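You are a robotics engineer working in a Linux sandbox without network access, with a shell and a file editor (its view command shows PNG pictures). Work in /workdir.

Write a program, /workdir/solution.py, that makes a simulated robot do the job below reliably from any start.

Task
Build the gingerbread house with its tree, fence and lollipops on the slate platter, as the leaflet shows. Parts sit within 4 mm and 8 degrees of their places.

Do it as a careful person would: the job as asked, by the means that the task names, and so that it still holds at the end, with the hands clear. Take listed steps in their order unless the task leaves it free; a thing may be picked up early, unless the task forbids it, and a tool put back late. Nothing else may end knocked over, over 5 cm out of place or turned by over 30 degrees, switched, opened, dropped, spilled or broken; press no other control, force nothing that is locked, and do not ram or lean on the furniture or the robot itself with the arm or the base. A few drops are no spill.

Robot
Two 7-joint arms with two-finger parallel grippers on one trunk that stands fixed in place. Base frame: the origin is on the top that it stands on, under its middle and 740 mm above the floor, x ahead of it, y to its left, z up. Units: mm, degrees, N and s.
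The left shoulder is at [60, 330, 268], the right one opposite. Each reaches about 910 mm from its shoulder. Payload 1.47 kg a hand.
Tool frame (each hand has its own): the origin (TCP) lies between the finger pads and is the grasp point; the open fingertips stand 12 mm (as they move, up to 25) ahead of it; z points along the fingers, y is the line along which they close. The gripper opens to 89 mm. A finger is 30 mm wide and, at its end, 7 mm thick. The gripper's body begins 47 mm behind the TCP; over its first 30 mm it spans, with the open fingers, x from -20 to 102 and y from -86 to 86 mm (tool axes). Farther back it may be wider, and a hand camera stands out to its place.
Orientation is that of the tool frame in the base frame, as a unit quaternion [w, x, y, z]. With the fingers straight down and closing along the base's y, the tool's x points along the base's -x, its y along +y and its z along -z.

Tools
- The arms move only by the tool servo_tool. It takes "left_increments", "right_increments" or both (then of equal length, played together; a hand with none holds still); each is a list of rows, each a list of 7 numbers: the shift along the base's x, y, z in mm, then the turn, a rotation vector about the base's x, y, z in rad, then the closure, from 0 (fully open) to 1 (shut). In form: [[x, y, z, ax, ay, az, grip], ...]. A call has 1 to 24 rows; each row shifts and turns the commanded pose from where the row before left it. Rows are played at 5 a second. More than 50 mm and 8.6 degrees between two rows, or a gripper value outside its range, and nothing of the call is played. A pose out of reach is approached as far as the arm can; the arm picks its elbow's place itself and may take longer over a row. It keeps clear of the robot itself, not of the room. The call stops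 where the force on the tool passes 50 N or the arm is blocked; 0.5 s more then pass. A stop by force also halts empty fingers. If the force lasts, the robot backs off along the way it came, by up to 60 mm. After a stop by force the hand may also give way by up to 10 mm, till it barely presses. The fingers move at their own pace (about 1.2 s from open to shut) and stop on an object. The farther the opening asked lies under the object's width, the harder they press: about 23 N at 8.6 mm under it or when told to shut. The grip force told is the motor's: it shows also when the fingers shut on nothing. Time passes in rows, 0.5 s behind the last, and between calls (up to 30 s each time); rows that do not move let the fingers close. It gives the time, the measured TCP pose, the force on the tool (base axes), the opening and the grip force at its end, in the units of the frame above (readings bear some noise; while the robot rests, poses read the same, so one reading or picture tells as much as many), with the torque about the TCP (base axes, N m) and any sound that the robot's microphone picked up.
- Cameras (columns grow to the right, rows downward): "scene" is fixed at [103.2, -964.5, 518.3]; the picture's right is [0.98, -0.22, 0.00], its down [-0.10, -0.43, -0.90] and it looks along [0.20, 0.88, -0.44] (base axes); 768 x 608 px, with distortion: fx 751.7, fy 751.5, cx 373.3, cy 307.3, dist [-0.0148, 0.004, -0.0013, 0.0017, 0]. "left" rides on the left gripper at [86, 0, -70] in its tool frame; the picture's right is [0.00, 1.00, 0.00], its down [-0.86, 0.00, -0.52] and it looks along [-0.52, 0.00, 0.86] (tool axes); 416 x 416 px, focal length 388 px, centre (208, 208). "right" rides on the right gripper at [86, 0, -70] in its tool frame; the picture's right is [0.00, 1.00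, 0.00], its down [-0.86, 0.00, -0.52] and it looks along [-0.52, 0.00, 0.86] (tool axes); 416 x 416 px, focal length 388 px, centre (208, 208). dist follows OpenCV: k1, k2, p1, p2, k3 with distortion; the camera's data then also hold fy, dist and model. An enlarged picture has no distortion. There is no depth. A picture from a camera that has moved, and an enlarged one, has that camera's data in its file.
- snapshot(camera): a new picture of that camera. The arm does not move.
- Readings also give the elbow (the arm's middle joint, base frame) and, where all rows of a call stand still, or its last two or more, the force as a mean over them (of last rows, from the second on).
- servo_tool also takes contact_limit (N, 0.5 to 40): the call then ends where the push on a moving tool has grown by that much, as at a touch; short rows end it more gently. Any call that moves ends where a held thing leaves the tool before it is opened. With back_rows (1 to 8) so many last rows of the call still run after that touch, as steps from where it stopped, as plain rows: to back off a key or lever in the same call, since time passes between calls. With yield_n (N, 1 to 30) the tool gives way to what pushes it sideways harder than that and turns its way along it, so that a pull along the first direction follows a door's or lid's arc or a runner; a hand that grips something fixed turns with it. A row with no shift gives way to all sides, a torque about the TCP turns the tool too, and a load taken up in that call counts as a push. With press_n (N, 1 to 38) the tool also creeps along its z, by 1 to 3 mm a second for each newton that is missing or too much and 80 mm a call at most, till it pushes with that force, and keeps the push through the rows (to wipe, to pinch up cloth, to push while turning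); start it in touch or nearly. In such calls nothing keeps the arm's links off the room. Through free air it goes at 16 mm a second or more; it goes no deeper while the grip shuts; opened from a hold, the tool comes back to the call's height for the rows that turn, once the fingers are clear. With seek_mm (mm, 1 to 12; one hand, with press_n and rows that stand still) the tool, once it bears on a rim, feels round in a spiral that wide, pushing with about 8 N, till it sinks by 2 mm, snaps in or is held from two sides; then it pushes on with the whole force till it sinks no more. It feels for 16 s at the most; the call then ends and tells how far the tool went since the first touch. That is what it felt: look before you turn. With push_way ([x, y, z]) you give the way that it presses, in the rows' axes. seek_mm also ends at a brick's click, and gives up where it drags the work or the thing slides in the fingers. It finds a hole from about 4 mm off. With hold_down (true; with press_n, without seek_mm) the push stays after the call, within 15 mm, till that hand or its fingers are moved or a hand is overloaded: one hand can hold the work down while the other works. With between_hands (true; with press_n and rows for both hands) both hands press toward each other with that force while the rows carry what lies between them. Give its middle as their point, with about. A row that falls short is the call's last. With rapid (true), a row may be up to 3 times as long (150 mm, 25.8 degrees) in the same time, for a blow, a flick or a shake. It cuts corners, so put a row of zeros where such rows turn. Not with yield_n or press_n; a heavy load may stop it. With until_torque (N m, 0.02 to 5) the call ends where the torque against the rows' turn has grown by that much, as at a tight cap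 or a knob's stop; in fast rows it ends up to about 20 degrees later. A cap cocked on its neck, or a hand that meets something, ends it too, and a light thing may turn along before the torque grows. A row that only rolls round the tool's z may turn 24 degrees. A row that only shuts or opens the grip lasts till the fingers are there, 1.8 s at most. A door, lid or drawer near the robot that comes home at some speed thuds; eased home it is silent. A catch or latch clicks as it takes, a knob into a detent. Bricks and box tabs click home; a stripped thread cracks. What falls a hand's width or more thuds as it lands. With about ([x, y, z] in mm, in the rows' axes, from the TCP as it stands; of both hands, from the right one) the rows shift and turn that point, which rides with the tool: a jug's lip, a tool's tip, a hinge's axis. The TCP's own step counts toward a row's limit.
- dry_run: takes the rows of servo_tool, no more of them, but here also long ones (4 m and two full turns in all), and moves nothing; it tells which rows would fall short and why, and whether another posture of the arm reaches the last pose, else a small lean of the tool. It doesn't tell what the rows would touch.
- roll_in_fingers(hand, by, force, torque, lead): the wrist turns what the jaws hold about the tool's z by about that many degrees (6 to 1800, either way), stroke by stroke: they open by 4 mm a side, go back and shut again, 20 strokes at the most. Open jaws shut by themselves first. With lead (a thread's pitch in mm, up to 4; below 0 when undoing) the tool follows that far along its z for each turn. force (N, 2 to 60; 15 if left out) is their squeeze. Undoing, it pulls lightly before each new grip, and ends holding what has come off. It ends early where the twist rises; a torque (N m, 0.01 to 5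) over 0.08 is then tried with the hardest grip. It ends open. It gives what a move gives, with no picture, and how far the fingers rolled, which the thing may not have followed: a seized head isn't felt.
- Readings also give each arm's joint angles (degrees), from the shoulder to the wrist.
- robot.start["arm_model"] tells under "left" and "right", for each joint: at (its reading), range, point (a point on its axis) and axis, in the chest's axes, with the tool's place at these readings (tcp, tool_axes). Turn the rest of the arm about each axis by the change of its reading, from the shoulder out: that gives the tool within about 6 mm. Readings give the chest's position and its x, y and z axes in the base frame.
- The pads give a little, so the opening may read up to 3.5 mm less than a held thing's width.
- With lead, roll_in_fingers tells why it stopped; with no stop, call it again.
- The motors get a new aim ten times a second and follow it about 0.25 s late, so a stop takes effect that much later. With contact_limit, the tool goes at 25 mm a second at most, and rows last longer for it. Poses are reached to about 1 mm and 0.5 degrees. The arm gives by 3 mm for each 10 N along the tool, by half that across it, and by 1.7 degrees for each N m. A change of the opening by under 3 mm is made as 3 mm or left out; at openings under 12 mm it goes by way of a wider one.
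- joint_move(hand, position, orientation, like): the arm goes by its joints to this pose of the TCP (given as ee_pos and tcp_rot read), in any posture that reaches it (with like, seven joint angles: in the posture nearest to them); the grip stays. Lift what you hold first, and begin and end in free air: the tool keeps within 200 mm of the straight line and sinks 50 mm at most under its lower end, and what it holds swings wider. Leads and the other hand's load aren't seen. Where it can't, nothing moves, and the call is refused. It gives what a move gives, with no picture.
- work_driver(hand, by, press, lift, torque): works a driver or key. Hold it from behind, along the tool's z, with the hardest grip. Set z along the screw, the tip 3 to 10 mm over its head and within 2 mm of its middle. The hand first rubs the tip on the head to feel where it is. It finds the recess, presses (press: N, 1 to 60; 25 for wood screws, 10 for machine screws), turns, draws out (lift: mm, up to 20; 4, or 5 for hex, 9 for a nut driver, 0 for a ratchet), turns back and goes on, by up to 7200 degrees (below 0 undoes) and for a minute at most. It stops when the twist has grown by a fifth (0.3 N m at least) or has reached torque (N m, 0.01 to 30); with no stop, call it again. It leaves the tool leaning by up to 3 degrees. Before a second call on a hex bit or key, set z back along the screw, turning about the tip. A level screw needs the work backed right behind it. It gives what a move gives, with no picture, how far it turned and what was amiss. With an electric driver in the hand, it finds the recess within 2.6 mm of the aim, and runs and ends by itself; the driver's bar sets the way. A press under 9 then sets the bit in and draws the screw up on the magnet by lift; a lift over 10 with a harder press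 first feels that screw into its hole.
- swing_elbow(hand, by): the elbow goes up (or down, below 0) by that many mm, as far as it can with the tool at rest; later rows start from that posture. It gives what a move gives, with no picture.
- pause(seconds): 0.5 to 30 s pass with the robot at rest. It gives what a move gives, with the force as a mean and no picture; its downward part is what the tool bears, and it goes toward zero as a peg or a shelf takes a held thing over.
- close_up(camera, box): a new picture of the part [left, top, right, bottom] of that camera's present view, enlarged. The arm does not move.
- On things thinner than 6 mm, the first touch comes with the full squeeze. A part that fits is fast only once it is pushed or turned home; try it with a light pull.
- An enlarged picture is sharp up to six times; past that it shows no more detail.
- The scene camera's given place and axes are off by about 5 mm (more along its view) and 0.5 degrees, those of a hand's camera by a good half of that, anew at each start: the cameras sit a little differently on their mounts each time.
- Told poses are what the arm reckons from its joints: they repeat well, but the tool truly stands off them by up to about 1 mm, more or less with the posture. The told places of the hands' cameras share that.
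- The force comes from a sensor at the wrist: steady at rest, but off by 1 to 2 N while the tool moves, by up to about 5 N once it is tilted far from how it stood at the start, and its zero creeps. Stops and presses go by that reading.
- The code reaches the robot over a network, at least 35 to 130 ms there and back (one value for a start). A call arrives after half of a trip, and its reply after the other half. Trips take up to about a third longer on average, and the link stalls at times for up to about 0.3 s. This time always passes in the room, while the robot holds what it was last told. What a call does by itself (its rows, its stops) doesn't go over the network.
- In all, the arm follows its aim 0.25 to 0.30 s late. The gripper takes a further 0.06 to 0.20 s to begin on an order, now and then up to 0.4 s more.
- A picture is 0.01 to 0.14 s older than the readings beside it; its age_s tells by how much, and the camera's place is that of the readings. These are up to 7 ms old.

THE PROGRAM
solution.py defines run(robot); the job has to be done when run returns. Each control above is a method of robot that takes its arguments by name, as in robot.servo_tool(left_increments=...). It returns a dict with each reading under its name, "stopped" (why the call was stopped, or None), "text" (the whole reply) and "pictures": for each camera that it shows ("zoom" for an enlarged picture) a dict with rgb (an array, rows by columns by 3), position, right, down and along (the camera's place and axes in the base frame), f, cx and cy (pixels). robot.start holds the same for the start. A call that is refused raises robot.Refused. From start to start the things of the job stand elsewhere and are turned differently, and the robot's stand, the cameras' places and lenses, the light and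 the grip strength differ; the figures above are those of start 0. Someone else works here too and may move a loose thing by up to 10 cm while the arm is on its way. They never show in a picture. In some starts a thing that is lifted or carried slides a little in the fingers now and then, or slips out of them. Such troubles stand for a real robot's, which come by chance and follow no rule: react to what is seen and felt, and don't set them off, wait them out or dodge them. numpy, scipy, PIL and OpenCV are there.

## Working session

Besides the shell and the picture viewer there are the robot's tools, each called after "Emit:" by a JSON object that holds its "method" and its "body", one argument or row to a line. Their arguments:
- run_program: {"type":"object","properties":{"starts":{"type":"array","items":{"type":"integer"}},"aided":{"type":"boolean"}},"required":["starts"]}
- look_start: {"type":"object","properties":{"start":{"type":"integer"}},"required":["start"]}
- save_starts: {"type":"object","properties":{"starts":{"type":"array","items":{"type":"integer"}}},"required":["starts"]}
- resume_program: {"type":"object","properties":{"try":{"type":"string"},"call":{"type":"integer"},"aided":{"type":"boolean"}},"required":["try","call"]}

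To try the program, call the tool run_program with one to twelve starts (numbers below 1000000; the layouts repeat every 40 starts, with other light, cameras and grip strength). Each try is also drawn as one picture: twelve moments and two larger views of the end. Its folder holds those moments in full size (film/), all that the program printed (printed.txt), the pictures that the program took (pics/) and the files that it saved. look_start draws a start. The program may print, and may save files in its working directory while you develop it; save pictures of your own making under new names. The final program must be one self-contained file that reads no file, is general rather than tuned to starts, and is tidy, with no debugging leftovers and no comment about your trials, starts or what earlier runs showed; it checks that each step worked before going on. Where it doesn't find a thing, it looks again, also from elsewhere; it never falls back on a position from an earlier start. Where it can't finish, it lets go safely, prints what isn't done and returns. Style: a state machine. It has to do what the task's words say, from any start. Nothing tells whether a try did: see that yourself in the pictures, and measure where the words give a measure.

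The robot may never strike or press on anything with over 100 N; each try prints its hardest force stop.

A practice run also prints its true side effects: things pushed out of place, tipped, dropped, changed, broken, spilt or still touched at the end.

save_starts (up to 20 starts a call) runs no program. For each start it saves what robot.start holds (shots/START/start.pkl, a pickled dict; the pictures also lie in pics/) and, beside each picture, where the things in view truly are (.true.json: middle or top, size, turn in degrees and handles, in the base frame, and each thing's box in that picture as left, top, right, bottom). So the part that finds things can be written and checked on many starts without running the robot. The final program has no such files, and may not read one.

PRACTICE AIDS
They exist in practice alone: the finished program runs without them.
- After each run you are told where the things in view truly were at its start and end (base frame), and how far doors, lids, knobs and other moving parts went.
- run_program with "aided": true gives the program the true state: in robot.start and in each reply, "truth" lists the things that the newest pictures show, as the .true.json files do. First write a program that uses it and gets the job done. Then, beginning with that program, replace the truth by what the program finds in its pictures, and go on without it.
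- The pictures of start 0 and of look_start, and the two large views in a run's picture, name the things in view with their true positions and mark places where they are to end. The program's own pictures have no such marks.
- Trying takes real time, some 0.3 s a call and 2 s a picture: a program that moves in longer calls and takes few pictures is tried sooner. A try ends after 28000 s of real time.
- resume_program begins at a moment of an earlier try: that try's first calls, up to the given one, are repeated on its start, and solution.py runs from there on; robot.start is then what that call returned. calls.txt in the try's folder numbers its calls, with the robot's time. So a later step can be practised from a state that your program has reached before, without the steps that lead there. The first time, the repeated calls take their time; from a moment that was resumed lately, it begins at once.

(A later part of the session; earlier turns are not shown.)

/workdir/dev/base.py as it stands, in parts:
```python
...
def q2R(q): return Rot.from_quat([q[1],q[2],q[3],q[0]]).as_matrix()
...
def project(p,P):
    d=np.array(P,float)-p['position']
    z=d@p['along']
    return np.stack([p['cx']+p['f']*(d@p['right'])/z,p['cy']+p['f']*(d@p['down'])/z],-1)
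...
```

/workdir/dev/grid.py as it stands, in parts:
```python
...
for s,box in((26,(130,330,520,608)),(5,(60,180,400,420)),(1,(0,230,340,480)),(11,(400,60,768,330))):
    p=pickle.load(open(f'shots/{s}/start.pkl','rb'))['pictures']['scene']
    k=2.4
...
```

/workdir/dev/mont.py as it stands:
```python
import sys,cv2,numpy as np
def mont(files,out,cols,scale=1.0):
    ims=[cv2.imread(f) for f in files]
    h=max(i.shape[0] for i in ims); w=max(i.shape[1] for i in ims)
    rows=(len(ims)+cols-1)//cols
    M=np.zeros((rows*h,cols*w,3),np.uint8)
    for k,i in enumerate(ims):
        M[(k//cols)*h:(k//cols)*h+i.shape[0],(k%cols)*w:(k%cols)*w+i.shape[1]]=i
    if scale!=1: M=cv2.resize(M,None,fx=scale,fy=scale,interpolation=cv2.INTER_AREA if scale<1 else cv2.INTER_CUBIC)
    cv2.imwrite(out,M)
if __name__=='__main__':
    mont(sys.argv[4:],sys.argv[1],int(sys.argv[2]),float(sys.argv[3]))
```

View /workdir/dev/m1.png

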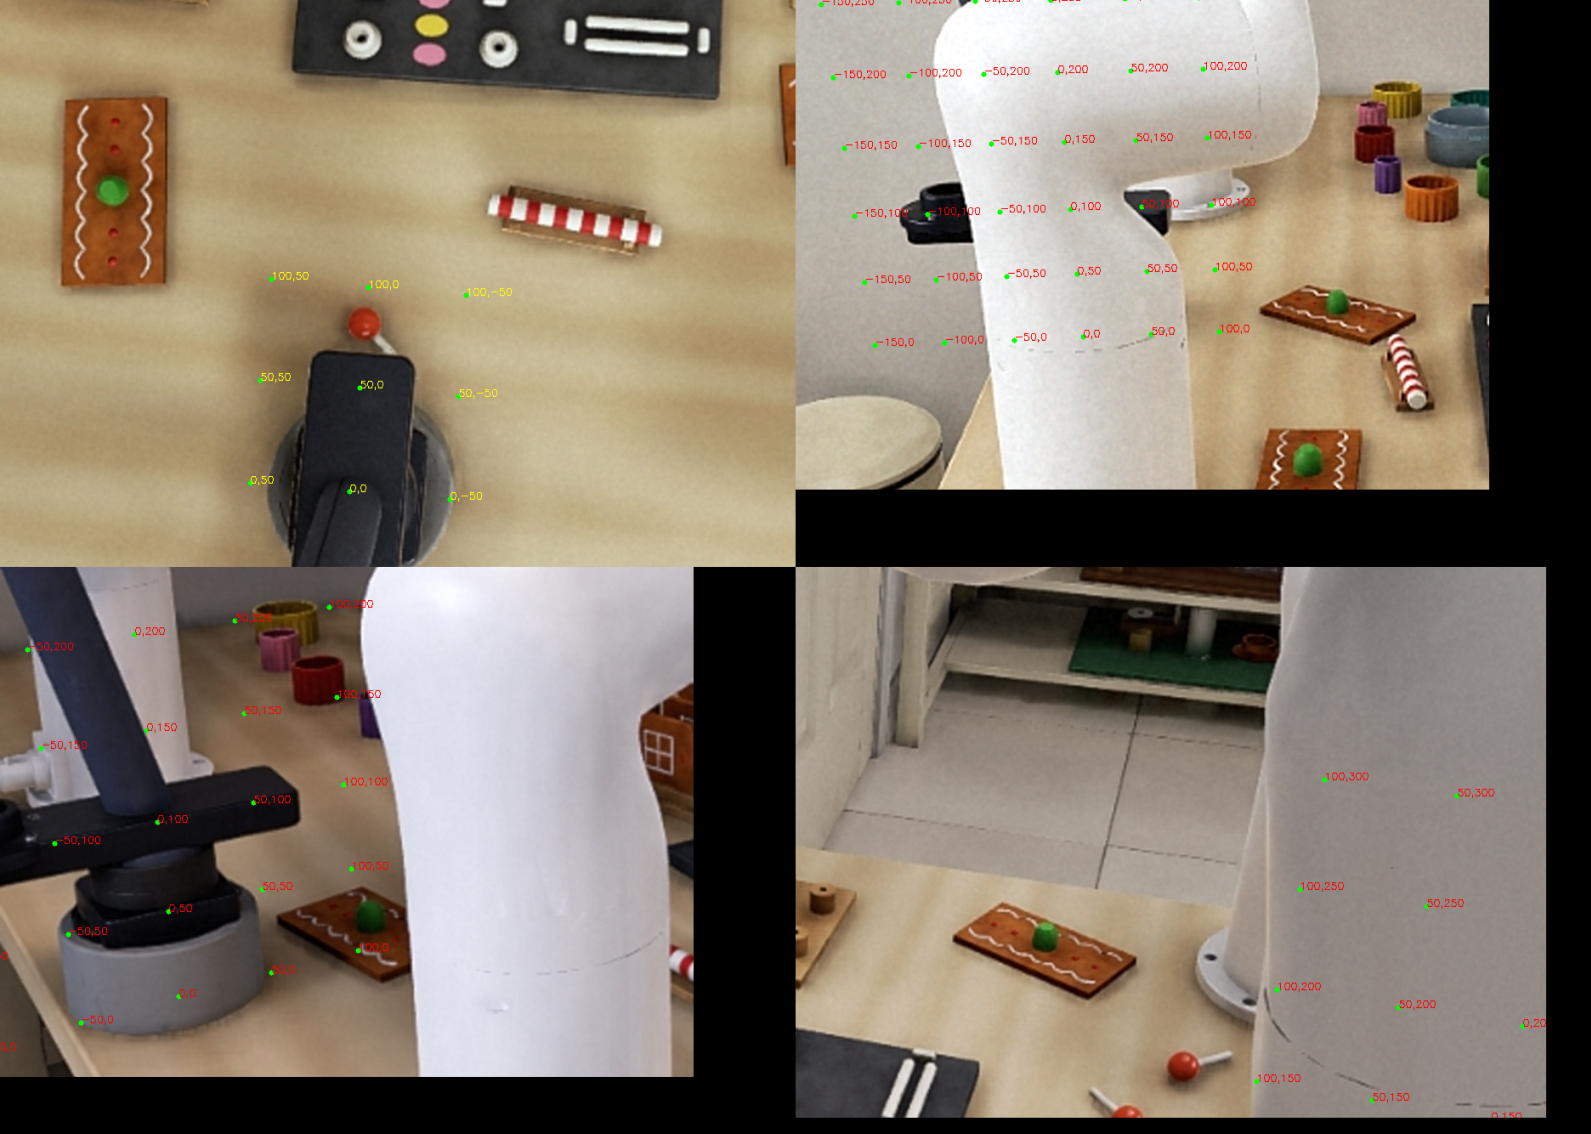

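```bash
mkdir -p /workdir/dev/src; cd /workdir/dev/src; cat > 01_geom.py <<'E'
"""Builds the gingerbread house, tree, fence and lollipops on the slate platter.

Every thing has a solid model. The models are fitted to the hand cameras' pictures to learn
where things are, and they keep the arms clear of those things. A state machine takes the
parts in the leaflet's order: find, pick, carry, line up, insert, check.
Lengths are in mm, angles in degrees, poses are 4 x 4 matrices in the base frame.
"""
import itertools

import cv2
import numpy as np
from scipy.spatial.transform import Rotation

# ----------------------------------------------------------------------------- geometry

X, Y, Z = np.eye(3)


def unit(v):
    v = np.asarray(v, float)
    return v / np.maximum(np.linalg.norm(v, axis=-1, keepdims=True), 1e-9)


def dot(a, b):
    return (a * b).sum(-1)


def frame(rotation=np.eye(3), origin=(0, 0, 0)):
    pose = np.eye(4)
    pose[:3, :3] = rotation
    pose[:3, 3] = origin
    return pose


def shift(x=0.0, y=0.0, z=0.0):
    return frame(origin=(x, y, z))


def turn(axis, degrees):
    return frame(Rotation.from_rotvec(np.radians(degrees) * unit(axis)).as_matrix())


def inverse(pose):
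    return frame(pose[:3, :3].T, -pose[:3, :3].T @ pose[:3, 3])


def apply(pose, points):
    return np.asarray(points, float) @ pose[:3, :3].T + pose[:3, 3]


def moved(pose, by):
    return frame(pose[:3, :3], pose[:3, 3] + by)


def rotation_vector(start, end):
    return Rotation.from_matrix(end[:3, :3] @ start[:3, :3].T).as_rotvec()


def gap(a, b):
    """Distance and angle between two poses."""
    return np.linalg.norm(a[:3, 3] - b[:3, 3]), np.degrees(np.linalg.norm(rotation_vector(a, b)))


def blend(start, end, share):
    rotation = Rotation.from_rotvec(share * rotation_vector(start, end)).as_matrix()
    return frame(rotation @ start[:3, :3], (1 - share) * start[:3, 3] + share * end[:3, 3])


def angle_between(a, b):
    return np.degrees(np.arccos(np.clip(dot(unit(a), unit(b)), -1, 1)))


def angle_about(axis, a, b):
    """The turn about an axis, in radians, that brings direction a nearest to b."""
    return np.arctan2(dot(axis, np.cross(a, b)), dot(a, b) - dot(axis, a) * dot(axis, b))


def spin(axis, radians):
    """Rotation matrices about one axis, one for each angle."""
    k = np.cross(np.eye(3), axis)
    a = np.asarray(radians)[..., None, None]
    return np.eye(3) + np.sin(a) * k + (1 - np.cos(a)) * (k @ k)


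def heading(degrees):
    return np.array([np.cos(np.radians(degrees)), np.sin(np.radians(degrees)), 0.0])


def bearing(v):
    return np.degrees(np.arctan2(v[1], v[0]))


def z_along(direction, origin):
    """A pose whose z is the direction and whose y is level."""
    z = unit(direction)
    y = unit(np.cross(Z, z)) if abs(z[2]) < 0.99999 else Y
    return frame(np.column_stack([np.cross(y, z), y, z]), origin)


E
cat > 02_parts.py <<'E'
# ----------------------------------------------------------------------------- solids
# A solid gives distance(points), negative inside, and its edges. An edge sample is a row of
# centre, tangent, mean normal, cosine of the normals' spread and the radius it is rounded by.


def edge(centre, tangent, normal, spread, radius):
    return [*centre, *unit(tangent), *unit(normal), np.cos(np.radians(spread)), radius]


def along_line(a, b, step):
    count = max(1, int(round(np.linalg.norm(b - a) / step)))
    return [a + (b - a) * (i + 0.5) / count for i in range(count)]


class Block:
    """A box with rounded edges; a ball or a rod where the rounding takes up its size."""

    def __init__(self, centre, size, radius=0.0, colour=None):
        self.centre, self.radius, self.colour = np.array(centre, float), radius, colour
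        self.core = np.maximum(np.array(size) / 2 - radius, 0)

    def distance(self, points):
        d = np.abs(points - self.centre) - self.core
        return np.linalg.norm(np.maximum(d, 0), axis=-1) + np.minimum(d.max(-1), 0) - self.radius

    def edges(self):
        rows = []
        for i in np.flatnonzero(self.core > 0.5):
            t, u, v = np.roll(np.eye(3), -i, axis=0)
            for su, sv in itertools.product((-1, 1), repeat=2):
                middle = self.centre + self.core * (su * u + sv * v)
                for c in along_line(middle - self.core * t, middle + self.core * t, 2.5):
                    rows.append(edge(c, t, su * u + sv * v, 45, self.radius))
        if not self.core.any():
            for t in np.random.default_rng(0).normal(size=(30, 3)):
                rows.append(edge(self.centre, t, Z, 180, self.radius))
        return rows


class Turned:
    """A solid of revolution about z, given by (height, radius) pairs from below."""

    def __init__(self, profile, colour=None, place=np.eye(4)):
        self.heights, self.radii = np.array(profile, float).T
        self.colour, self.place = colour, place

    def distance(self, points):
        p = apply(inverse(self.place), points)
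        across = np.hypot(p[..., 0], p[..., 1]) - np.interp(p[..., 2], self.heights, self.radii)
        up = np.maximum(self.heights[0] - p[..., 2], p[..., 2] - self.heights[-1])
        inside = np.minimum(np.maximum(across, up), 0)
        return np.hypot(np.maximum(across, 0), np.maximum(up, 0)) + inside

    def edges(self):
        rows = []
        turning = self.place[:3, :3]
        for c in along_line(self.heights[0] * Z, self.heights[-1] * Z, 2.0):
            radius = np.interp(c[2], self.heights, self.radii)
            rows.append(edge(apply(self.place, c), turning @ Z, Z, 180, radius))
        for end, sign in ((0, -1), (-1, 1)):
            for out in map(heading, range(0, 360, 20)):
                c = apply(self.place, self.radii[end] * out + self.heights[end] * Z)
                rows.append(edge(c, turning @ np.cross(Z, out), turning @ (out + sign * Z), 42, 0))
        return rows


class Biscuit:
    """A flat shape in the x-z plane, given by the half of its outline on the +x side."""

    HALF_THICKNESS, BEVEL, CELL, BORDER = 3.0, 0.7, 0.25, 12.0
    colour = "biscuit"

    def __init__(self, half):
        self.outline = np.array(half + [(-x, z) for x, z in half[::-1] if x > 0], float)
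        self.low = self.outline.min(0) - self.BORDER
        self.high = self.outline.max(0) + self.BORDER
        columns, rows = np.round((self.high - self.low) / self.CELL).astype(int) + 1
        inside = np.zeros((rows, columns), np.uint8)
        cv2.fillPoly(inside, [np.round((self.outline - self.low) / self.CELL).astype(np.int32)], 1)
        self.field = self.CELL * (cv2.distanceTransform(1 - inside, cv2.DIST_L2, 5)
                                  - cv2.distanceTransform(inside, cv2.DIST_L2, 5))

    def flat_distance(self, xz):
        near = np.clip(xz, self.low, self.high)
        cell = ((near - self.low) / self.CELL + 0.5).astype(int)
        beyond = xz - near
        return self.field[cell[..., 1], cell[..., 0]] + np.hypot(beyond[..., 0], beyond[..., 1])

    def distance(self, points):
        flat = self.flat_distance(points[..., ::2])
        off = np.abs(points[..., 1]) - self.HALF_THICKNESS
        inside = np.minimum(np.maximum(flat, off), 0)
        return np.hypot(np.maximum(flat, 0), np.maximum(off, 0)) + inside

    def edges(self):
        corners = np.insert(self.outline, 1, 0, axis=1)
        ways = unit(np.roll(corners, -1, axis=0) - corners)
        outs = np.cross(Y, ways)
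        depth = self.HALF_THICKNESS - self.BEVEL
        rows = []
        for i, (a, t, out) in enumerate(zip(corners, ways, outs)):
            for c in along_line(a, corners[(i + 1) % len(corners)], 2.5):
                for side in (-Y, Y):
                    rows.append(edge(c - self.BEVEL * out + depth * side, t, out + side, 45, self.BEVEL))
            if dot(ways[i - 1], out) > 0.1:
                middle, spread = unit(out + outs[i - 1]), angle_between(out, outs[i - 1]) / 2
                c = a - middle * self.BEVEL / np.cos(np.radians(min(spread, 60)))
                rows += [edge(c + y * Y, Y, middle, spread, self.BEVEL) for y in (-1.5, 0, 1.5)]
        return rows


class Model:
    """The solids of one thing in its own frame."""

    def __init__(self, *solids):
        self.solids = solids
        self.edges = {}
        for solid in solids:
            if solid.colour:
                self.edges[solid.colour] = np.array([*self.edges.get(solid.colour, []), *solid.edges()])

    def distance(self, points):
        return np.min([solid.distance(points) for solid in self.solids], axis=0)

    def spheres(self):
        """Spheres (x, y, z, radius) that trace the thing while it is carried."""
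        rows = np.vstack(list(self.edges.values()))
        rows = rows[::max(1, len(rows) // 60)]
        return np.column_stack([rows[:, :3], rows[:, 10]])


# ----------------------------------------------------------------------------- the things

SLATE_TOP = 10.0
RACK_FLOOR = 8.0
RACK_PITCH = 38.0
ROOF_PITCH = 35.0
BALL_RADIUS = 9.5
STEM_LENGTH = 42.5
HOUSE = np.array([18.0, 45.0, SLATE_TOP])
TREE = np.array([35.0, -79.0, SLATE_TOP])
FENCE = np.array([-52.0, -75.0, SLATE_TOP])
MOUNDS = [np.array([-62.0, y, SLATE_TOP]) for y in (85.0, 5.0)]
MOUND_HEIGHT = 14.0


def icing():
    """The piped beads: a channel and two end stops for each biscuit that stands on the slate."""
    def bead(at, dx, dy, size_x, size_y):
        return Block(at + (dx, dy, 2.5), (size_x, size_y, 7.0), 2.8, "icing")

    beads = []
    for s in (-1, 1):
        for wall in (HOUSE + 36 * Y, HOUSE - 36 * Y):
            beads += [bead(wall, 0, 6.75 * s, 54.5, 6.7), bead(wall, 54.2 * s, 0, 6.7, 14.3)]
        beads += [bead(FENCE, 6.75 * s, 0, 6.7, 60.5), bead(FENCE, 0, 39.1 * s, 14.3, 6.7)]
        beads += [bead(TREE, 6.75 * s, y, 6.7, 16.5) for y in (-16, 16)]
        beads.append(bead(TREE, 0, 32.1 * s, 14.3, 6.7))
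    return beads


GABLE = [(30.6, 0), (32.4, 4), (32.4, 29), (39.6, 29), (39.6, 4), (41.4, 0), (50, 0), (50, 37),
         (51.3, 42), (59.2, 53.3), (54.2, 56.9), (49.9, 52.3), (0, 87)]
BRANCHES = [(28, 0), (28, 8), (18, 24), (22.5, 24), (13, 43), (16.7, 43)]
GUMDROP = Turned([(3, 8), (13, 7.8), (18, 4.5)], "gumdrop", turn(X, -90))

MODELS = {
    "platter": Model(Block((0, 0, SLATE_TOP / 2), (170, 250, SLATE_TOP), 1.0), *icing(),
                     *[Turned([(0, 11), (7, 10.5), (MOUND_HEIGHT, 7.5)], None, shift(*m)) for m in MOUNDS]),
    "rack": Model(Block((0, 0, RACK_FLOOR / 2), (145, 124, RACK_FLOOR)),
                  *[Block((RACK_PITCH * i + 7 * s, 0, 12.5), (6, 114, 9))
                    for i in (-1.5, -0.5, 0.5, 1.5) for s in (-1, 1)]),
    "wall": Model(Biscuit([(50, 0), (50, 56), (41.4, 56), (39.6, 52), (39.6, 27), (32.4, 27), (32.4, 52),
                           (30.6, 56)])),
    "door gable": Model(Biscuit([(6, 36.5), (11, 28.4), (11, 0)] + GABLE)),
    "back gable": Model(Biscuit(GABLE)),
    "forked tree": Model(Biscuit(BRANCHES + [(9.4, 58), (5.5, 58), (3.7, 54), (3.7, 29)])),
    "pointed tree": Model(Biscuit([(3.7, 31), (3.7, 4), (5.5, 0)] + BRANCHES + [(1.6, 74)])),
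    "fence": Model(Biscuit([(35, 0), (35, 28), (28, 35), (21, 28), (14, 35), (7, 28), (0, 35)])),
    "roof": Model(Biscuit([(54, -29.5), (54, 29.5)]), GUMDROP),
    "candy stick": Model(Turned([(-50, 6), (50, 6)], "stripes")),
    "lollipop": Model(Block((0, 0, 0), [2 * BALL_RADIUS] * 3, BALL_RADIUS, "candy"),
                      Turned([(-STEM_LENGTH, 2.25), (-BALL_RADIUS, 2.25)], "stem")),
    "leaflet": Model(Block((0, 0, 163), (4, 420, 326))),
    "trunk": Model(Turned([(0, 48), (85, 48)]), Block((-28, 0, 97), (196, 52, 28)),
                   Turned([(0, 20), (900, 20)], None, shift(-10, 0, 105) @ turn(Y, -17))),
}


def roof_place(side):
    """The roof panel on the left (1) or right (-1) slope, its eave near the gables' hooks."""
    return shift(*(HOUSE + 87 * Z)) @ turn(X, -side * ROOF_PITCH) @ shift(0, side * 31.0, 3) @ turn(X, 90)


ACROSS = turn(Z, 90)

# The leaflet's steps: name of the place, kind of part, its pose on the platter, the places that
# must be filled before, and the height from which it is let down.
STEPS = [
    ("right wall", "wall", shift(*(HOUSE - 36 * Y)), [], 13),
    ("left wall", "wall", shift(*(HOUSE + 36 * Y)), [], 13),
    ("back gable", "back gable", shift(*(HOUSE + 36 * X)) @ ACROSS, ["right wall", "left wall"], 63),
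    ("door gable", "door gable", shift(*(HOUSE - 36 * X)) @ ACROSS, ["right wall", "left wall"], 63),
    ("left roof", "roof", roof_place(1), ["back gable", "door gable"], 14),
    ("right roof", "roof", roof_place(-1), ["back gable", "door gable"], 14),
    ("candy stick", "candy stick", shift(*(HOUSE + 94.5 * Z)) @ turn(Y, 90), ["left roof", "right roof"], 14),
    ("forked tree", "forked tree", shift(*TREE) @ ACROSS, [], 13),
    ("pointed tree", "pointed tree", shift(*TREE), ["forked tree"], 65),
    ("left lollipop", "lollipop", shift(*(MOUNDS[0] + STEM_LENGTH * Z)), [], 21),
    ("right lollipop", "lollipop", shift(*(MOUNDS[1] + STEM_LENGTH * Z)), [], 21),
    ("fence", "fence", shift(*FENCE) @ ACROSS, [], 13),
]


E
cat > 03_arm.py <<'E'
# ----------------------------------------------------------------------------- the arms

FULL_OPENING = 89.0
POINTING_DOWN = turn(Y, 180)
CAMERA_MOUNT = shift(86, 0, -70) @ turn(Y, -31.2) @ turn(Z, 90)


def tip_reach(opening):
    """How far the fingertips stand ahead of the TCP."""
    return np.sqrt(55.0 ** 2 - (opening / 2 - 8.5) ** 2) - 30.05


def hand_spheres(opening):
    """Spheres (x, y, z, radius) in the tool frame that fill the hand; the fingers come first."""
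    half, tip = opening / 2, tip_reach(opening)
    rows = []
    for s in (-1, 1):
        rows += [(x, s * (half + 3.5), tip - z, 3.5) for x in (-11.5, -4, 4, 11.5) for z in (3.5, 10.5)]
        rows += [(x, s * (half + 6.5), tip - z, 6.5) for x in (-8.5, 0, 8.5) for z in (18, 28, 38)]
    for s in (-1, 1):
        rows += [(x, s * (half + 12), tip - 45, 9) for x in (-7, 7)]
        rows += [(0, s * (half + 27), tip - 60, 12), (0, s * (0.8 * half + 43), -42 - 0.45 * half, 12)]
        rows += [(0, s * 27, -67, 26), (0, s * 22, -100, 31), (0, s * 12, -132, 38)]
    rows += [(0, 0, -67, 26), (0, 0, -170, 43), (0, 0, -210, 43), (0, 0, -250, 45)]
    rows += [(-46, 0, -103, 25), (62, 0, -107, 10), (93, 0, -82, 23)]
    return np.array(rows, float)


FINGER_SPHERES = 34


def place_spheres(pose, spheres):
    return np.column_stack([apply(pose, spheres[:, :3]), spheres[:, 3]])


def sphere_gap(a, b):
    """The least gap between two sets of spheres, for each leading index of a."""
    d = np.linalg.norm(a[..., :, None, :3] - b[..., None, :, :3], axis=-1)
    return (d - a[..., :, None, 3] - b[..., None, :, 3]).min((-1, -2))


class Arm:
    """Kinematics and state of one arm."""

    def __init__(self, start, side):
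        model = start["arm_model"][side]
        chest = frame(np.array(start["chest axes"]).T, start["chest position"])
        self.side = side
        self.zero = np.array(model["at"], float)
        self.limits = np.array(model["range"], float)
        self.points = apply(chest, model["point"])
        self.axes = unit(np.array(model["axis"]) @ chest[:3, :3].T)
        self.rest = chest @ frame(Rotation.from_matrix(np.array(model["tool_axes"]).T).as_matrix(), model["tcp"])
        self.shoulder = self.points[0]
        shoulder, _, top, elbow, wrist = self.points[:5]
        back = self.axes[4] * np.sign(dot(self.axes[4], elbow - wrist))
        self.body = [(1, shoulder + s * 40 * self.axes[1], 54) for s in (-1, 1)]
        self.body += [(2, shoulder + (top - shoulder) * k, 56) for k in (0.25, 0.5, 0.75)]
        self.body += [(2, elbow + s * 35 * self.axes[3], 54) for s in (-1, 1)]
        self.body += [(3, wrist + back * d, r) for d, r in ((310, 52), (240, 50), (170, 46), (100, 46))]
        self.body += [(4, wrist + s * 25 * self.axes[5], 46) for s in (-1, 1)]
        self.column = np.array([(*shoulder[:2], z, 54) for z in range(0, 270, 30)], float)
        self.mount = CAMERA_MOUNT.copy()   # the true camera in the tool frame
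        self.closure = 0.0
        self.held = None                   # the thing in the fingers
        self.grip = None                   # and its pose in the tool frame
        self.read(start)
        self.aim = self.tool

    def read(self, reply):
        w, x, y, z = reply[self.side + "_tcp_rot"]
        self.tool = frame(Rotation.from_quat([x, y, z, w]).as_matrix(), reply[self.side + "_ee_pos"])
        self.joints = np.array(reply[self.side + "_joint angles"], float)
        self.opening = float(np.clip(reply[self.side + "_width"], 0, FULL_OPENING))
        self.force = np.array(reply[self.side + "_contact_force"], float)

    def links(self, postures):
        """How each of the seven links is displaced from the model's posture."""
        pose, out = np.tile(np.eye(4), (len(postures), 1, 1)), []
        for i in range(7):
            step = np.tile(np.eye(4), (len(postures), 1, 1))
            step[:, :3, :3] = spin(self.axes[i], np.radians(postures[:, i] - self.zero[i]))
            step[:, :3, 3] = self.points[i] - step[:, :3, :3] @ self.points[i]
            pose = pose @ step
            out.append(pose)
        return out

    def tool_at(self, posture):
        return self.links(posture[None])[6][0] @ self.rest

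    def spheres(self, postures, hand):
        """The links' spheres and the given spheres of the tool frame, at each posture."""
        links = self.links(postures)
        body = np.stack([links[i] @ np.append(p, 1) for i, p, _ in self.body], axis=1)
        body[..., 3] = [r for _, _, r in self.body]
        tools = links[6] @ self.rest
        centres = hand[:, :3] @ tools[:, :3, :3].transpose(0, 2, 1) + tools[:, None, :3, 3]
        radii = np.broadcast_to(hand[:, 3:], (len(postures), len(hand), 1))
        return body, np.concatenate([centres, radii], axis=-1)

    def load(self):
        """The spheres of the hand and of what it holds, in the tool frame."""
        spheres = hand_spheres(self.opening)
        if self.held is None:
            return spheres
        return np.vstack([spheres, place_spheres(self.grip, self.held.model.spheres())])

    def volume(self):
        body, hand = self.spheres(self.joints[None], self.load())
        return np.vstack([body[0], hand[0]])

    def postures(self, tool):
        """All postures that reach a tool pose, for last-joint angles a degree apart."""
        a, s, w0, e0 = self.axes, self.shoulder, self.points[4], self.points[3]
        last = np.arange(self.limits[6, 0] + 5, self.limits[6, 1] - 4)
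        whole = tool @ inverse(self.rest)
        wrist_turn = whole[:3, :3] @ spin(a[6], -np.radians(last - self.zero[6]))
        reach = wrist_turn @ (w0 - self.points[6]) + apply(whole, self.points[6]) - s
        upper, fore = s - e0, w0 - e0
        cosine = (dot(upper, upper) + dot(fore, fore) - dot(reach, reach)) \
            / (2 * np.linalg.norm(upper) * np.linalg.norm(fore))
        inner = angle_about(a[3], upper, fore)
        bend = np.sign(inner) * np.arccos(np.clip(cosine, -1, 1)) - inner
        elbow_turn = spin(a[3], bend)
        u0, f0 = unit(elbow_turn @ fore - upper), elbow_turn @ a[4]
        u, sixth = unit(reach), wrist_turn @ a[5]
        cone = dot(u0, f0)[:, None]
        across = sixth - dot(sixth, u)[:, None] * u
        share = -cone * dot(sixth, u)[:, None] / np.maximum(np.linalg.norm(across, axis=1, keepdims=True), 1e-9)
        remainder = 1 - cone ** 2 - share ** 2
        possible = (np.abs(cosine) < 0.96) & (remainder[:, 0] > 0)

        def basis(first, second):
            third = unit(np.cross(first, second))
            return np.stack([first, np.cross(third, first), third], axis=-1)

        found = []
        for side, flip in itertools.product((-1, 1), repeat=2):
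            f = cone * u + share * unit(across) + side * np.sqrt(np.abs(remainder)) * np.cross(u, unit(across))
            arm_turn = basis(u, f) @ basis(u0, f0).transpose(0, 2, 1)
            third = arm_turn @ a[2]
            second = flip * unit(np.cross(a[0], third))
            first = angle_about(a[0], a[1], second)
            change = [first, angle_about(second, spin(a[0], first) @ a[2], third),
                      angle_about(third, second, arm_turn @ a[1]), bend,
                      angle_about(f, arm_turn @ elbow_turn @ a[5], sixth),
                      angle_about(sixth, f, wrist_turn @ a[6]) - angle_about(a[5], a[4], a[6])]
            q = np.column_stack([np.degrees(change).T + self.zero[:6], last])
            middle = self.limits.mean(1)
            found.append(((q - middle + 180) % 360 - 180 + middle)[possible])
        q = np.vstack(found)
        return q[((q > self.limits[:, 0] + 4) & (q < self.limits[:, 1] - 4)).all(1)]

    def awkwardness(self, q):
        """Small for an arm with its elbow up and its joints well within their ranges."""
        spare = np.minimum(q - self.limits[:, 0], self.limits[:, 1] - q)
        spare[:, 3] = np.minimum(2 * spare[:, 3], q[:, 3] - 35)
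        return ((np.maximum(25 - spare, 0) / 15) ** 2).sum(1) + (q[:, 2] / 70) ** 2 + (q[:, 4] / 110) ** 2 \
            + (q[:, 1] * np.sin(np.radians(q[:, 2])) / 35) ** 2


E
cat > /tmp/t.py <<'E'
import pickle,time
for f in ('01_geom','02_parts','03_arm'): exec(open(f'/workdir/dev/src/{f}.py').read())
st=pickle.load(open('/workdir/shots/0/start.pkl','rb'))
for h in('left','right'):
    A=Arm(st,h)
    p=st['pictures'][h]; print((A.tool@CAMERA_MOUNT).round(3)[:3].T, p['right'],p['down'],p['along'],p['position'])
    t=time.time(); q=A.postures(A.tool); print(len(q),time.time()-t)
    print(np.max([gap(A.tool_at(x),A.tool) for x in q],0), q[np.argmin(A.awkwardness(q))].round(1),A.joints)
for k,m in MODELS.items(): print(k,{c:len(e) for c,e in m.edges.items()})
e=MODELS['wall'].edges['biscuit']; print(MODELS['wall'].distance(e[:,:3]+e[:,6:9]*e[:,10:]).round(1)[:30])
E
python3 /tmp/t.py
```

```text
[[-2.0000e-03  1.0000e+00 -0.0000e+00]
 [ 8.5500e-01  2.0000e-03  5.1800e-01]
 [ 5.1800e-01  1.0000e-03 -8.5500e-01]
 [ 3.7440e+02 -4.6072e+01  3.3220e+02]] [ 2.e-04  1.e+00 -3.e-04] [ 0.8552 -0.      0.5182] [ 5.182e-01 -4.000e-04 -8.552e-01] [373.2 -45.5 332.1]
242 0.002905607223510742
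[0.06767526 0.0027458 ] [  44.7   14.3   -1.7   93.3    0.4   72.4 -137. ] [  39.9   14.4    3.9   93.3   -1.    72.4 -136.1]
[[-0.000e+00  1.000e+00 -0.000e+00]
 [ 8.550e-01  0.000e+00  5.180e-01]
 [ 5.180e-01  0.000e+00 -8.550e-01]
 [ 2.922e+02 -5.193e+02  4.165e+02]] [ 4.e-04  1.e+00 -4.e-04] [ 8.551e-01 -2.000e-04  5.184e-01] [ 5.184e-01 -6.000e-04 -8.551e-01] [ 291.8 -519.3  416.7]
358 0.002809762954711914
[0.09593765 0.00338273] [-31.6 -20.9   0.7 118.2   0.2  82.6 149. ] [-61.7 -23.5  24.5 118.1   9.6  83.5 139.9]
platter {'icing': 800}
rack {}
wall {'biscuit': 372}
door gable {'biscuit': 481}
back gable {'biscuit': 421}
forked tree {'biscuit': 264}
pointed tree {'biscuit': 282}
fence {'biscuit': 207}
roof {'biscuit': 280, 'gumdrop': 44}
candy stick {'stripes': 86}
lollipop {'candy': 30, 'stem': 52}
leaflet {}
trunk {}
[-0.2 -0.2 -0.2 -0.2 -0.2 -0.2 -0.2 -0.2 -0.2 -0.2 -0.2 -0.2 -0.2 -0.2
 -0.2 -0.2 -0.2 -0.2 -0.2 -0.2 -0.2 -0.2 -0.2 -0.2 -0.2 -0.2 -0.2 -0.2
 -0.2 -0.2]
```

```bash
cd /workdir; cat > dev/ortho.py <<'E'
import sys; sys.path.insert(0,'dev')
from base import *
out=[]
for s in (2,9,24,19,10,21,18,28):
    p=pickle.load(open(f'shots/{s}/start.pkl','rb'))['pictures']['scene']
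    xs=np.arange(1000,-300,-3.); ys=np.arange(1100,-1000,-3.)
    Yg,Xg=np.meshgrid(ys,xs)
    uv=project(p,np.stack([Xg,Yg,0*Xg],-1)).astype(np.float32)
    im=cv2.remap(p['rgb'][:,:,::-1],uv[...,0],uv[...,1],cv2.INTER_LINEAR)
    for x in range(0,1000,200):
        cv2.line(im,(0,(1000-x)//3),(700,(1000-x)//3),(0,255,0)); cv2.putText(im,str(x),(0,(1000-x)//3),0,.5,(0,0,255))
    for y in range(-800,1100,200):
        cv2.line(im,((1100-y)//3,0),((1100-y)//3,500),(0,255,0)); cv2.putText(im,str(y),((1100-y)//3,12),0,.5,(0,0,255))
    out.append(im)
cv2.imwrite('dev/m1.png',np.vstack([np.hstack(out[i:i+2]) for i in range(0,8,2)]))
for s in range(0,30,5):
    st=pickle.load(open(f'shots/{s}/start.pkl','rb'))
    print([ (q2R(st[h+'_tcp_rot']).T@(st['pictures'][h]['position']-st[h+'_ee_pos'])).round(1) for h in('left','right')])
E
python3 dev/ortho.py
```

```text
[array([ 87.2,   0.6, -69.9]), array([ 86.4,   0. , -70.2])]
[array([ 85.5,   0.1, -70. ]), array([ 86.6,   0.1, -69.9])]
[array([ 85.4,  -0.3, -69.7]), array([ 86.4,   0.3, -70.5])]
[array([ 86.1,  -0.8, -69.8]), array([ 85.9,   0. , -70.4])]
[array([ 86.3,  -0.8, -69.8]), array([ 85.8,  -0. , -70.5])]
[array([ 85.6,  -0.1, -70.1]), array([ 86.4,   0.3, -70.6])]
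```

View /workdir/dev/m1.png

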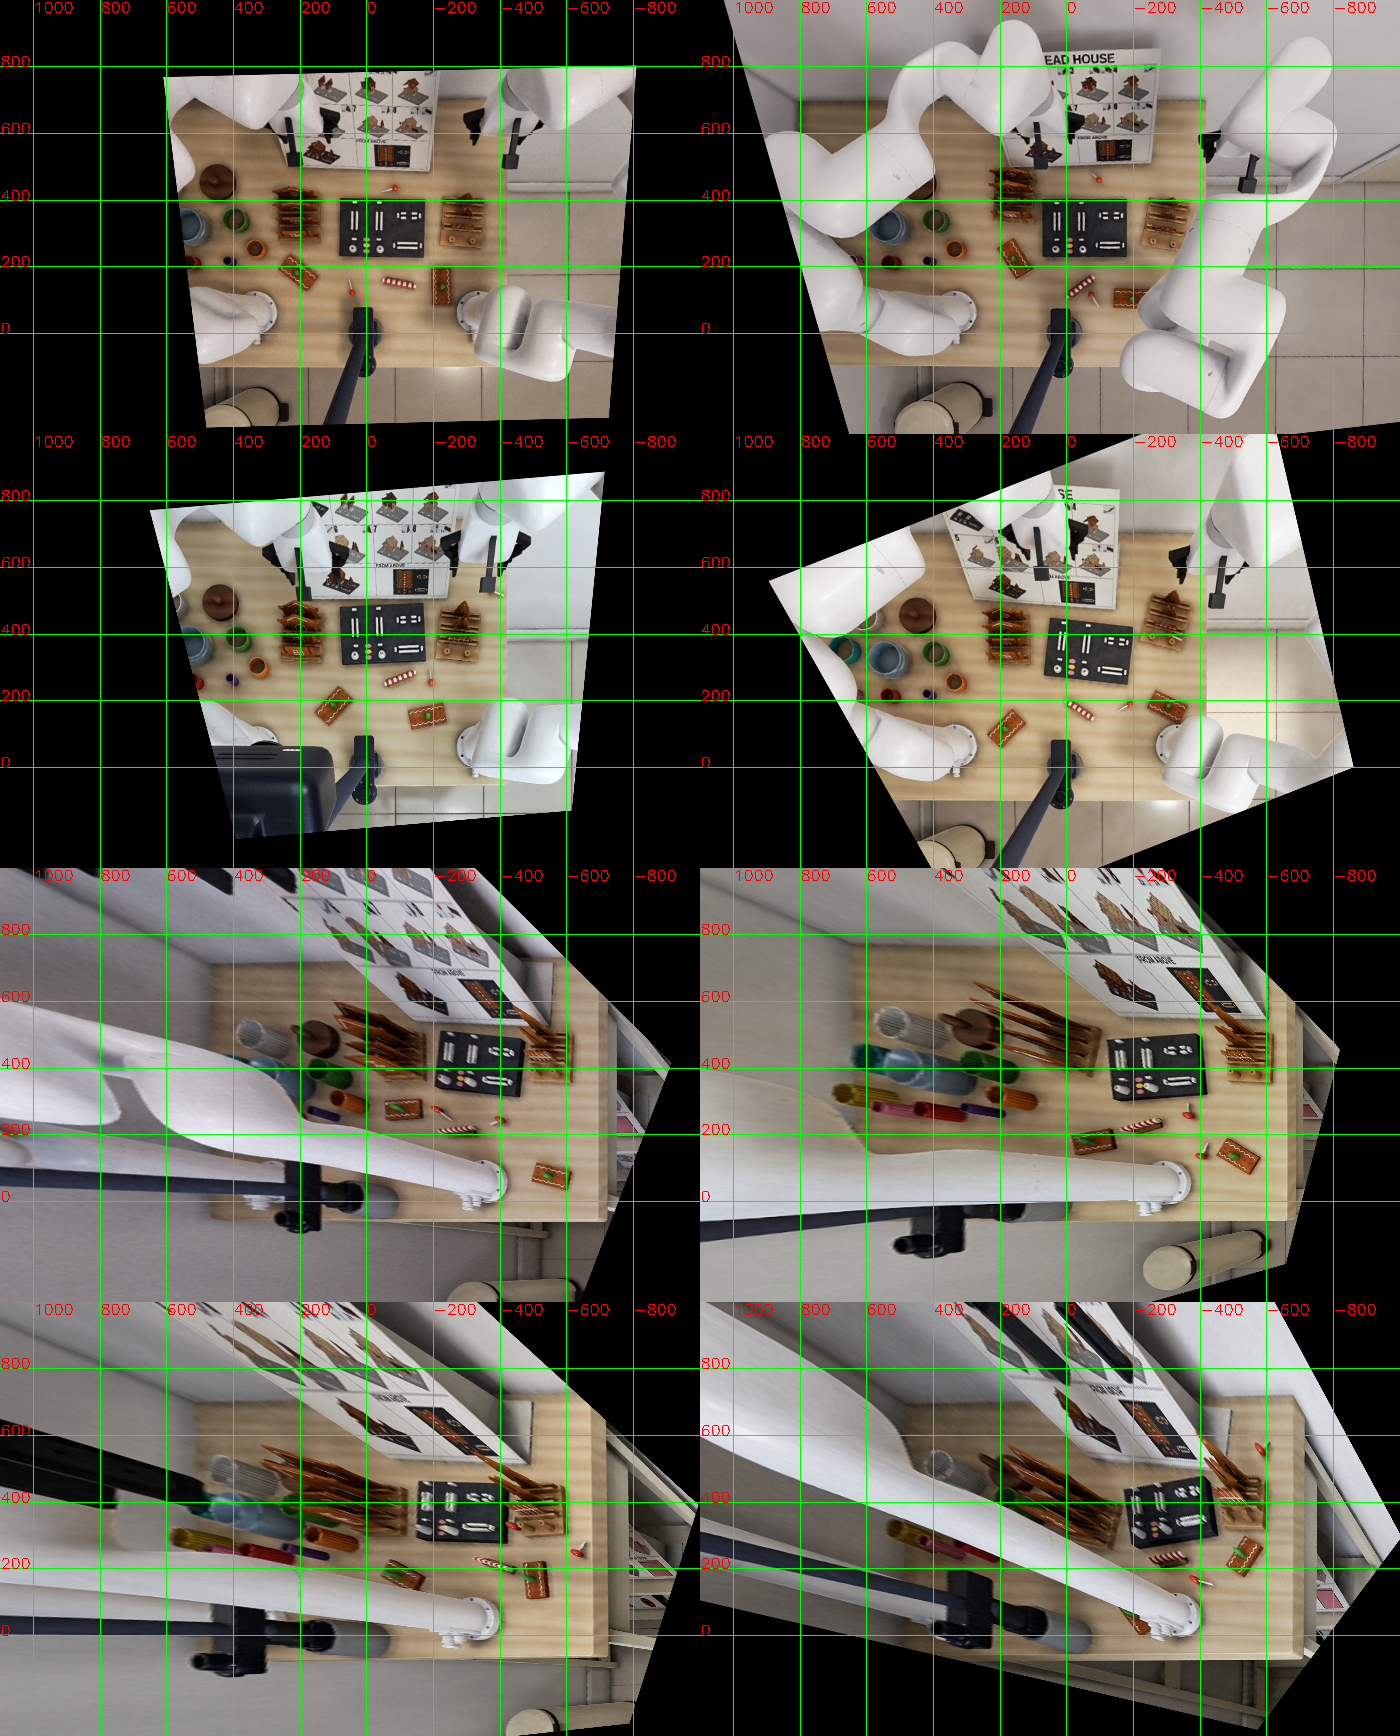

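```bash
cd /workdir; python3 - <<'E'
import sys; sys.path.insert(0,'dev')
from base import *
for k,h in [('wall','left'),('door','left'),('roof','left'),('fork','right'),('spire','right'),('fence','right')]:
    t,R=pickle.load(open(f'runs/007_start0/{k}_hand.pkl','rb')); p=pickle.load(open(f'runs/007_start0/{k}_own.pkl','rb'))['pictures'][h]
    print(h,(R.T@(p['position']-t)).round(1),(R.T@p['along']).round(4),(R.T@p['right']).round(4))
E
cd dev/src; cat > 04_scene.py <<'E'
# ----------------------------------------------------------------------------- the room


class Thing:
    """Something on the table, with the pose it was last seen at."""

    def __init__(self, kind, pose):
        self.kind, self.model, self.pose = kind, MODELS[kind], pose
        self.place = None   # the name of its place on the platter, once it is there

    @property
    def middle(self):
        return apply(self.pose, (self.model.low + self.model.high) / 2)

    def distance(self, points):
        """Signed distance of points from the thing; from far away, that from its bounds."""
        p = apply(inverse(self.pose), points)
        d = np.linalg.norm(np.maximum(np.maximum(self.model.low - p, p - self.model.high), 0), axis=-1)
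        near = d < 90
        if near.any():
            d[near] = self.model.distance(p[near])
        return d


ROOM = {"x": (-150, 700), "y": (-800, 510), "z": (0, 900)}
TRAVEL_MARGIN = 20.0


def room_gap(spheres, things):
    """For each sphere, the gap to the table, the room's bounds and the things."""
    low, high = np.array(list(ROOM.values()), float).T
    centres = spheres[..., :3]
    d = np.minimum(centres - low, high - centres).min(-1)
    for thing in things:
        d = np.minimum(d, thing.distance(centres))
    return d - spheres[..., 3]


def hand_slack(tool, opening, things):
    """How much room the hand has beyond what it needs: little at the fingers, more behind."""
    d = room_gap(place_spheres(tool, hand_spheres(opening)), things)
    return d[:FINGER_SPHERES].min() - 0.3, d[FINGER_SPHERES:].min() - 5


def arm_gap(arm, postures, load, things, others):
    """At each posture, the gap of the links to the room and of the arm to the robot."""
    body, hand = arm.spheres(postures, load)
    links = room_gap(body[:, 2:], things).min(1) - 10
    own = np.minimum(sphere_gap(np.concatenate([hand, body[:, 9:]], axis=1), arm.column),
                     sphere_gap(np.concatenate([hand, body[:, 10:]], axis=1), body[:, :4])) + 8
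    other = sphere_gap(np.concatenate([hand, body], axis=1), others) - 5
    return np.minimum(links, np.minimum(own, other))


def plan_reach(arm, tools, opening, things, others):
    """The cost and first posture of a straight run through tool poses, or None."""
    stops = [tools[0]]
    for a, b in zip(tools, tools[1:]):
        count = int(np.ceil(max(gap(a, b)[0] / 25, gap(a, b)[1] / 10, 1)))
        stops += [blend(a, b, (i + 1) / count) for i in range(count)]
    fingers = body = 20.0
    for tool in stops[::-1]:
        slack = hand_slack(tool, opening, things)
        fingers, body = min(fingers, slack[0]), min(body, slack[1])
        if min(fingers, body) < 0:
            return None
    load = hand_spheres(opening)
    options = arm.postures(tools[-1])
    options = options[np.argsort(arm.awkwardness(options))]
    options = options[arm.awkwardness(options) < 9][::4][:40]
    if not len(options):
        return None
    costs = arm.awkwardness(options) + 1.5 * (1 - np.clip(arm_gap(arm, options, load, things, others), 0, 25) / 25)
    costs[arm_gap(arm, options, load, things, others) < 0] = np.inf
    if not np.isfinite(costs.min()):
        return None
    chain = [options[np.argmin(costs)]]
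    for tool in stops[-2::-1]:
        options = arm.postures(tool)
        if not len(options):
            return None
        jumps = np.linalg.norm(options - chain[-1], axis=1)
        if jumps.min() > 30:
            return None
        chain.append(options[np.argmin(jumps)])
    chain = np.array(chain)
    if arm_gap(arm, chain, load, things, others).min() < 0:
        return None
    return max(costs.min(), arm.awkwardness(chain).max()) + 1.5 * (1 - body / 20), chain[-1]


def path_gap(arm, start, end, things, others):
    """The least gap along a move by the joints."""
    count = int(np.abs(end - start).max() / 3) + 2
    postures = np.linspace(start, end, count)
    load = arm.load()
    hand = arm.spheres(postures, load)[1]
    tips = np.array([link[:3, 3] for link in arm.links(postures)[6] @ arm.rest])
    astray = np.linalg.norm(tips - np.linspace(tips[0], tips[-1], count), axis=1).max()
    if astray > 170 or tips[:, 2].min() < min(tips[0, 2], tips[-1, 2]) - 35:
        return -1.0
    return min(room_gap(hand, things).min(), arm_gap(arm, postures, load, things, others).min() + 10)


def plan_route(arm, goal, things, others):
    """Postures that lead clear of everything from where the arm is to the goal, or None."""
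    start = arm.joints
    ends = [path_gap(arm, q, q, things, others) for q in (start, goal)]
    if ends[1] < 0:
        return None
    needs = [min(TRAVEL_MARGIN, end - 2) for end in ends]
    if path_gap(arm, start, goal, things, others) >= min(needs):
        return [goal]

    def raised(q, height):
        options = arm.postures(moved(arm.tool_at(q), height * Z))
        return options[np.argmin(np.linalg.norm(options - q, axis=1))] if len(options) else q

    random = np.random.default_rng(1)
    vias = [raised(q, h) for q in (start, goal, (start + goal) / 2) for h in (70, 160)]
    for _ in range(40):
        q = start + (goal - start) * random.uniform(0, 1)
        q = q + random.normal(size=7) * (20, 15, 10, 20, 20, 20, 20) - (0, 10, 0, 20, 0, -10, 0)
        vias.append(np.clip(q, arm.limits[:, 0] + 10, arm.limits[:, 1] - 10))
    known = {}

    def clear(i, j):
        if (i, j) not in known:
            need = needs[0] if i < 0 else needs[1] if j < 0 else TRAVEL_MARGIN
            a, b = start if i < 0 else vias[i], goal if j < 0 else vias[j]
            known[i, j] = path_gap(arm, a, b, things, others) >= need
        return known[i, j]

    def length(route):
        return np.linalg.norm(np.diff([start, *[vias[i] for i in route], goal], axis=0), axis=1).sum()

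    routes = [(i,) for i in range(len(vias))] + list(itertools.permutations(range(len(vias)), 2))
    for route in sorted(routes, key=lambda r: length(r) + 25 * len(r)):
        if clear(-1, route[0]) and clear(route[-1], -1) and (len(route) == 1 or clear(*route)):
            return [vias[i] for i in route] + [goal]
    return None


E
python3 - <<'E'
import re
s=open('02_parts.py').read()
s=s.replace("""        self.core = np.maximum(np.array(size) / 2 - radius, 0)
""","""        self.core = np.maximum(np.array(size) / 2 - radius, 0)
        self.bounds = [self.centre - self.core - radius, self.centre + self.core + radius]
""")
s=s.replace("""        self.colour, self.place = colour, place
""","""        self.colour, self.place = colour, place
        sides = (-self.radii.max(), self.radii.max())
        self.bounds = apply(place, list(itertools.product(sides, sides, self.heights)))
""")
s=s.replace("""        self.low = self.outline.min(0) - self.BORDER
""","""        self.bounds = [(x, y, z) for x, z in self.outline for y in (-self.HALF_THICKNESS, self.HALF_THICKNESS)]
        self.low = self.outline.min(0) - self.BORDER
""")
s=s.replace("""        self.solids = solids
""","""        self.solids = solids
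        bounds = np.vstack([solid.bounds for solid in solids])
        self.low, self.high = bounds.min(0), bounds.max(0)
""")
open('02_parts.py','w').write(s)
E
```

```text
left [ 87.    0.2 -69.9] [-0.5185 -0.      0.8551] [-1.1e-03  1.0e+00 -6.0e-04]
left [ 87.    0.7 -70.1] [-0.5186 -0.002   0.855 ] [-0.0014  1.      0.0014]
left [ 86.    0.9 -70. ] [-0.5176 -0.0015  0.8556] [-3.0e-04  1.0e+00  1.5e-03]
right [ 85.7  -0.  -70.5] [-5.164e-01  3.000e-04  8.564e-01] [-0.0017  1.0001 -0.0014]
right [ 86.1   0.2 -70.4] [-5.173e-01 -2.000e-04  8.558e-01] [5.e-04 1.e+00 6.e-04]
right [ 86.2   0.5 -70.5] [-0.5177 -0.0014  0.8556] [-2.5e-03  1.0e+00  2.0e-04]
```

```bash
cd /workdir; python3 dev/mont.py dev/m1.png 6 0.68 shots/{2,3,4,5,6,7,8,9,10,11,12,13,14,16,17,18,19,21}/pics/000_left.png  shots/{2,3,4,5,6,7,8,9,10,11,13,14}/pics/000_right.png
```

```text
(no output)
```

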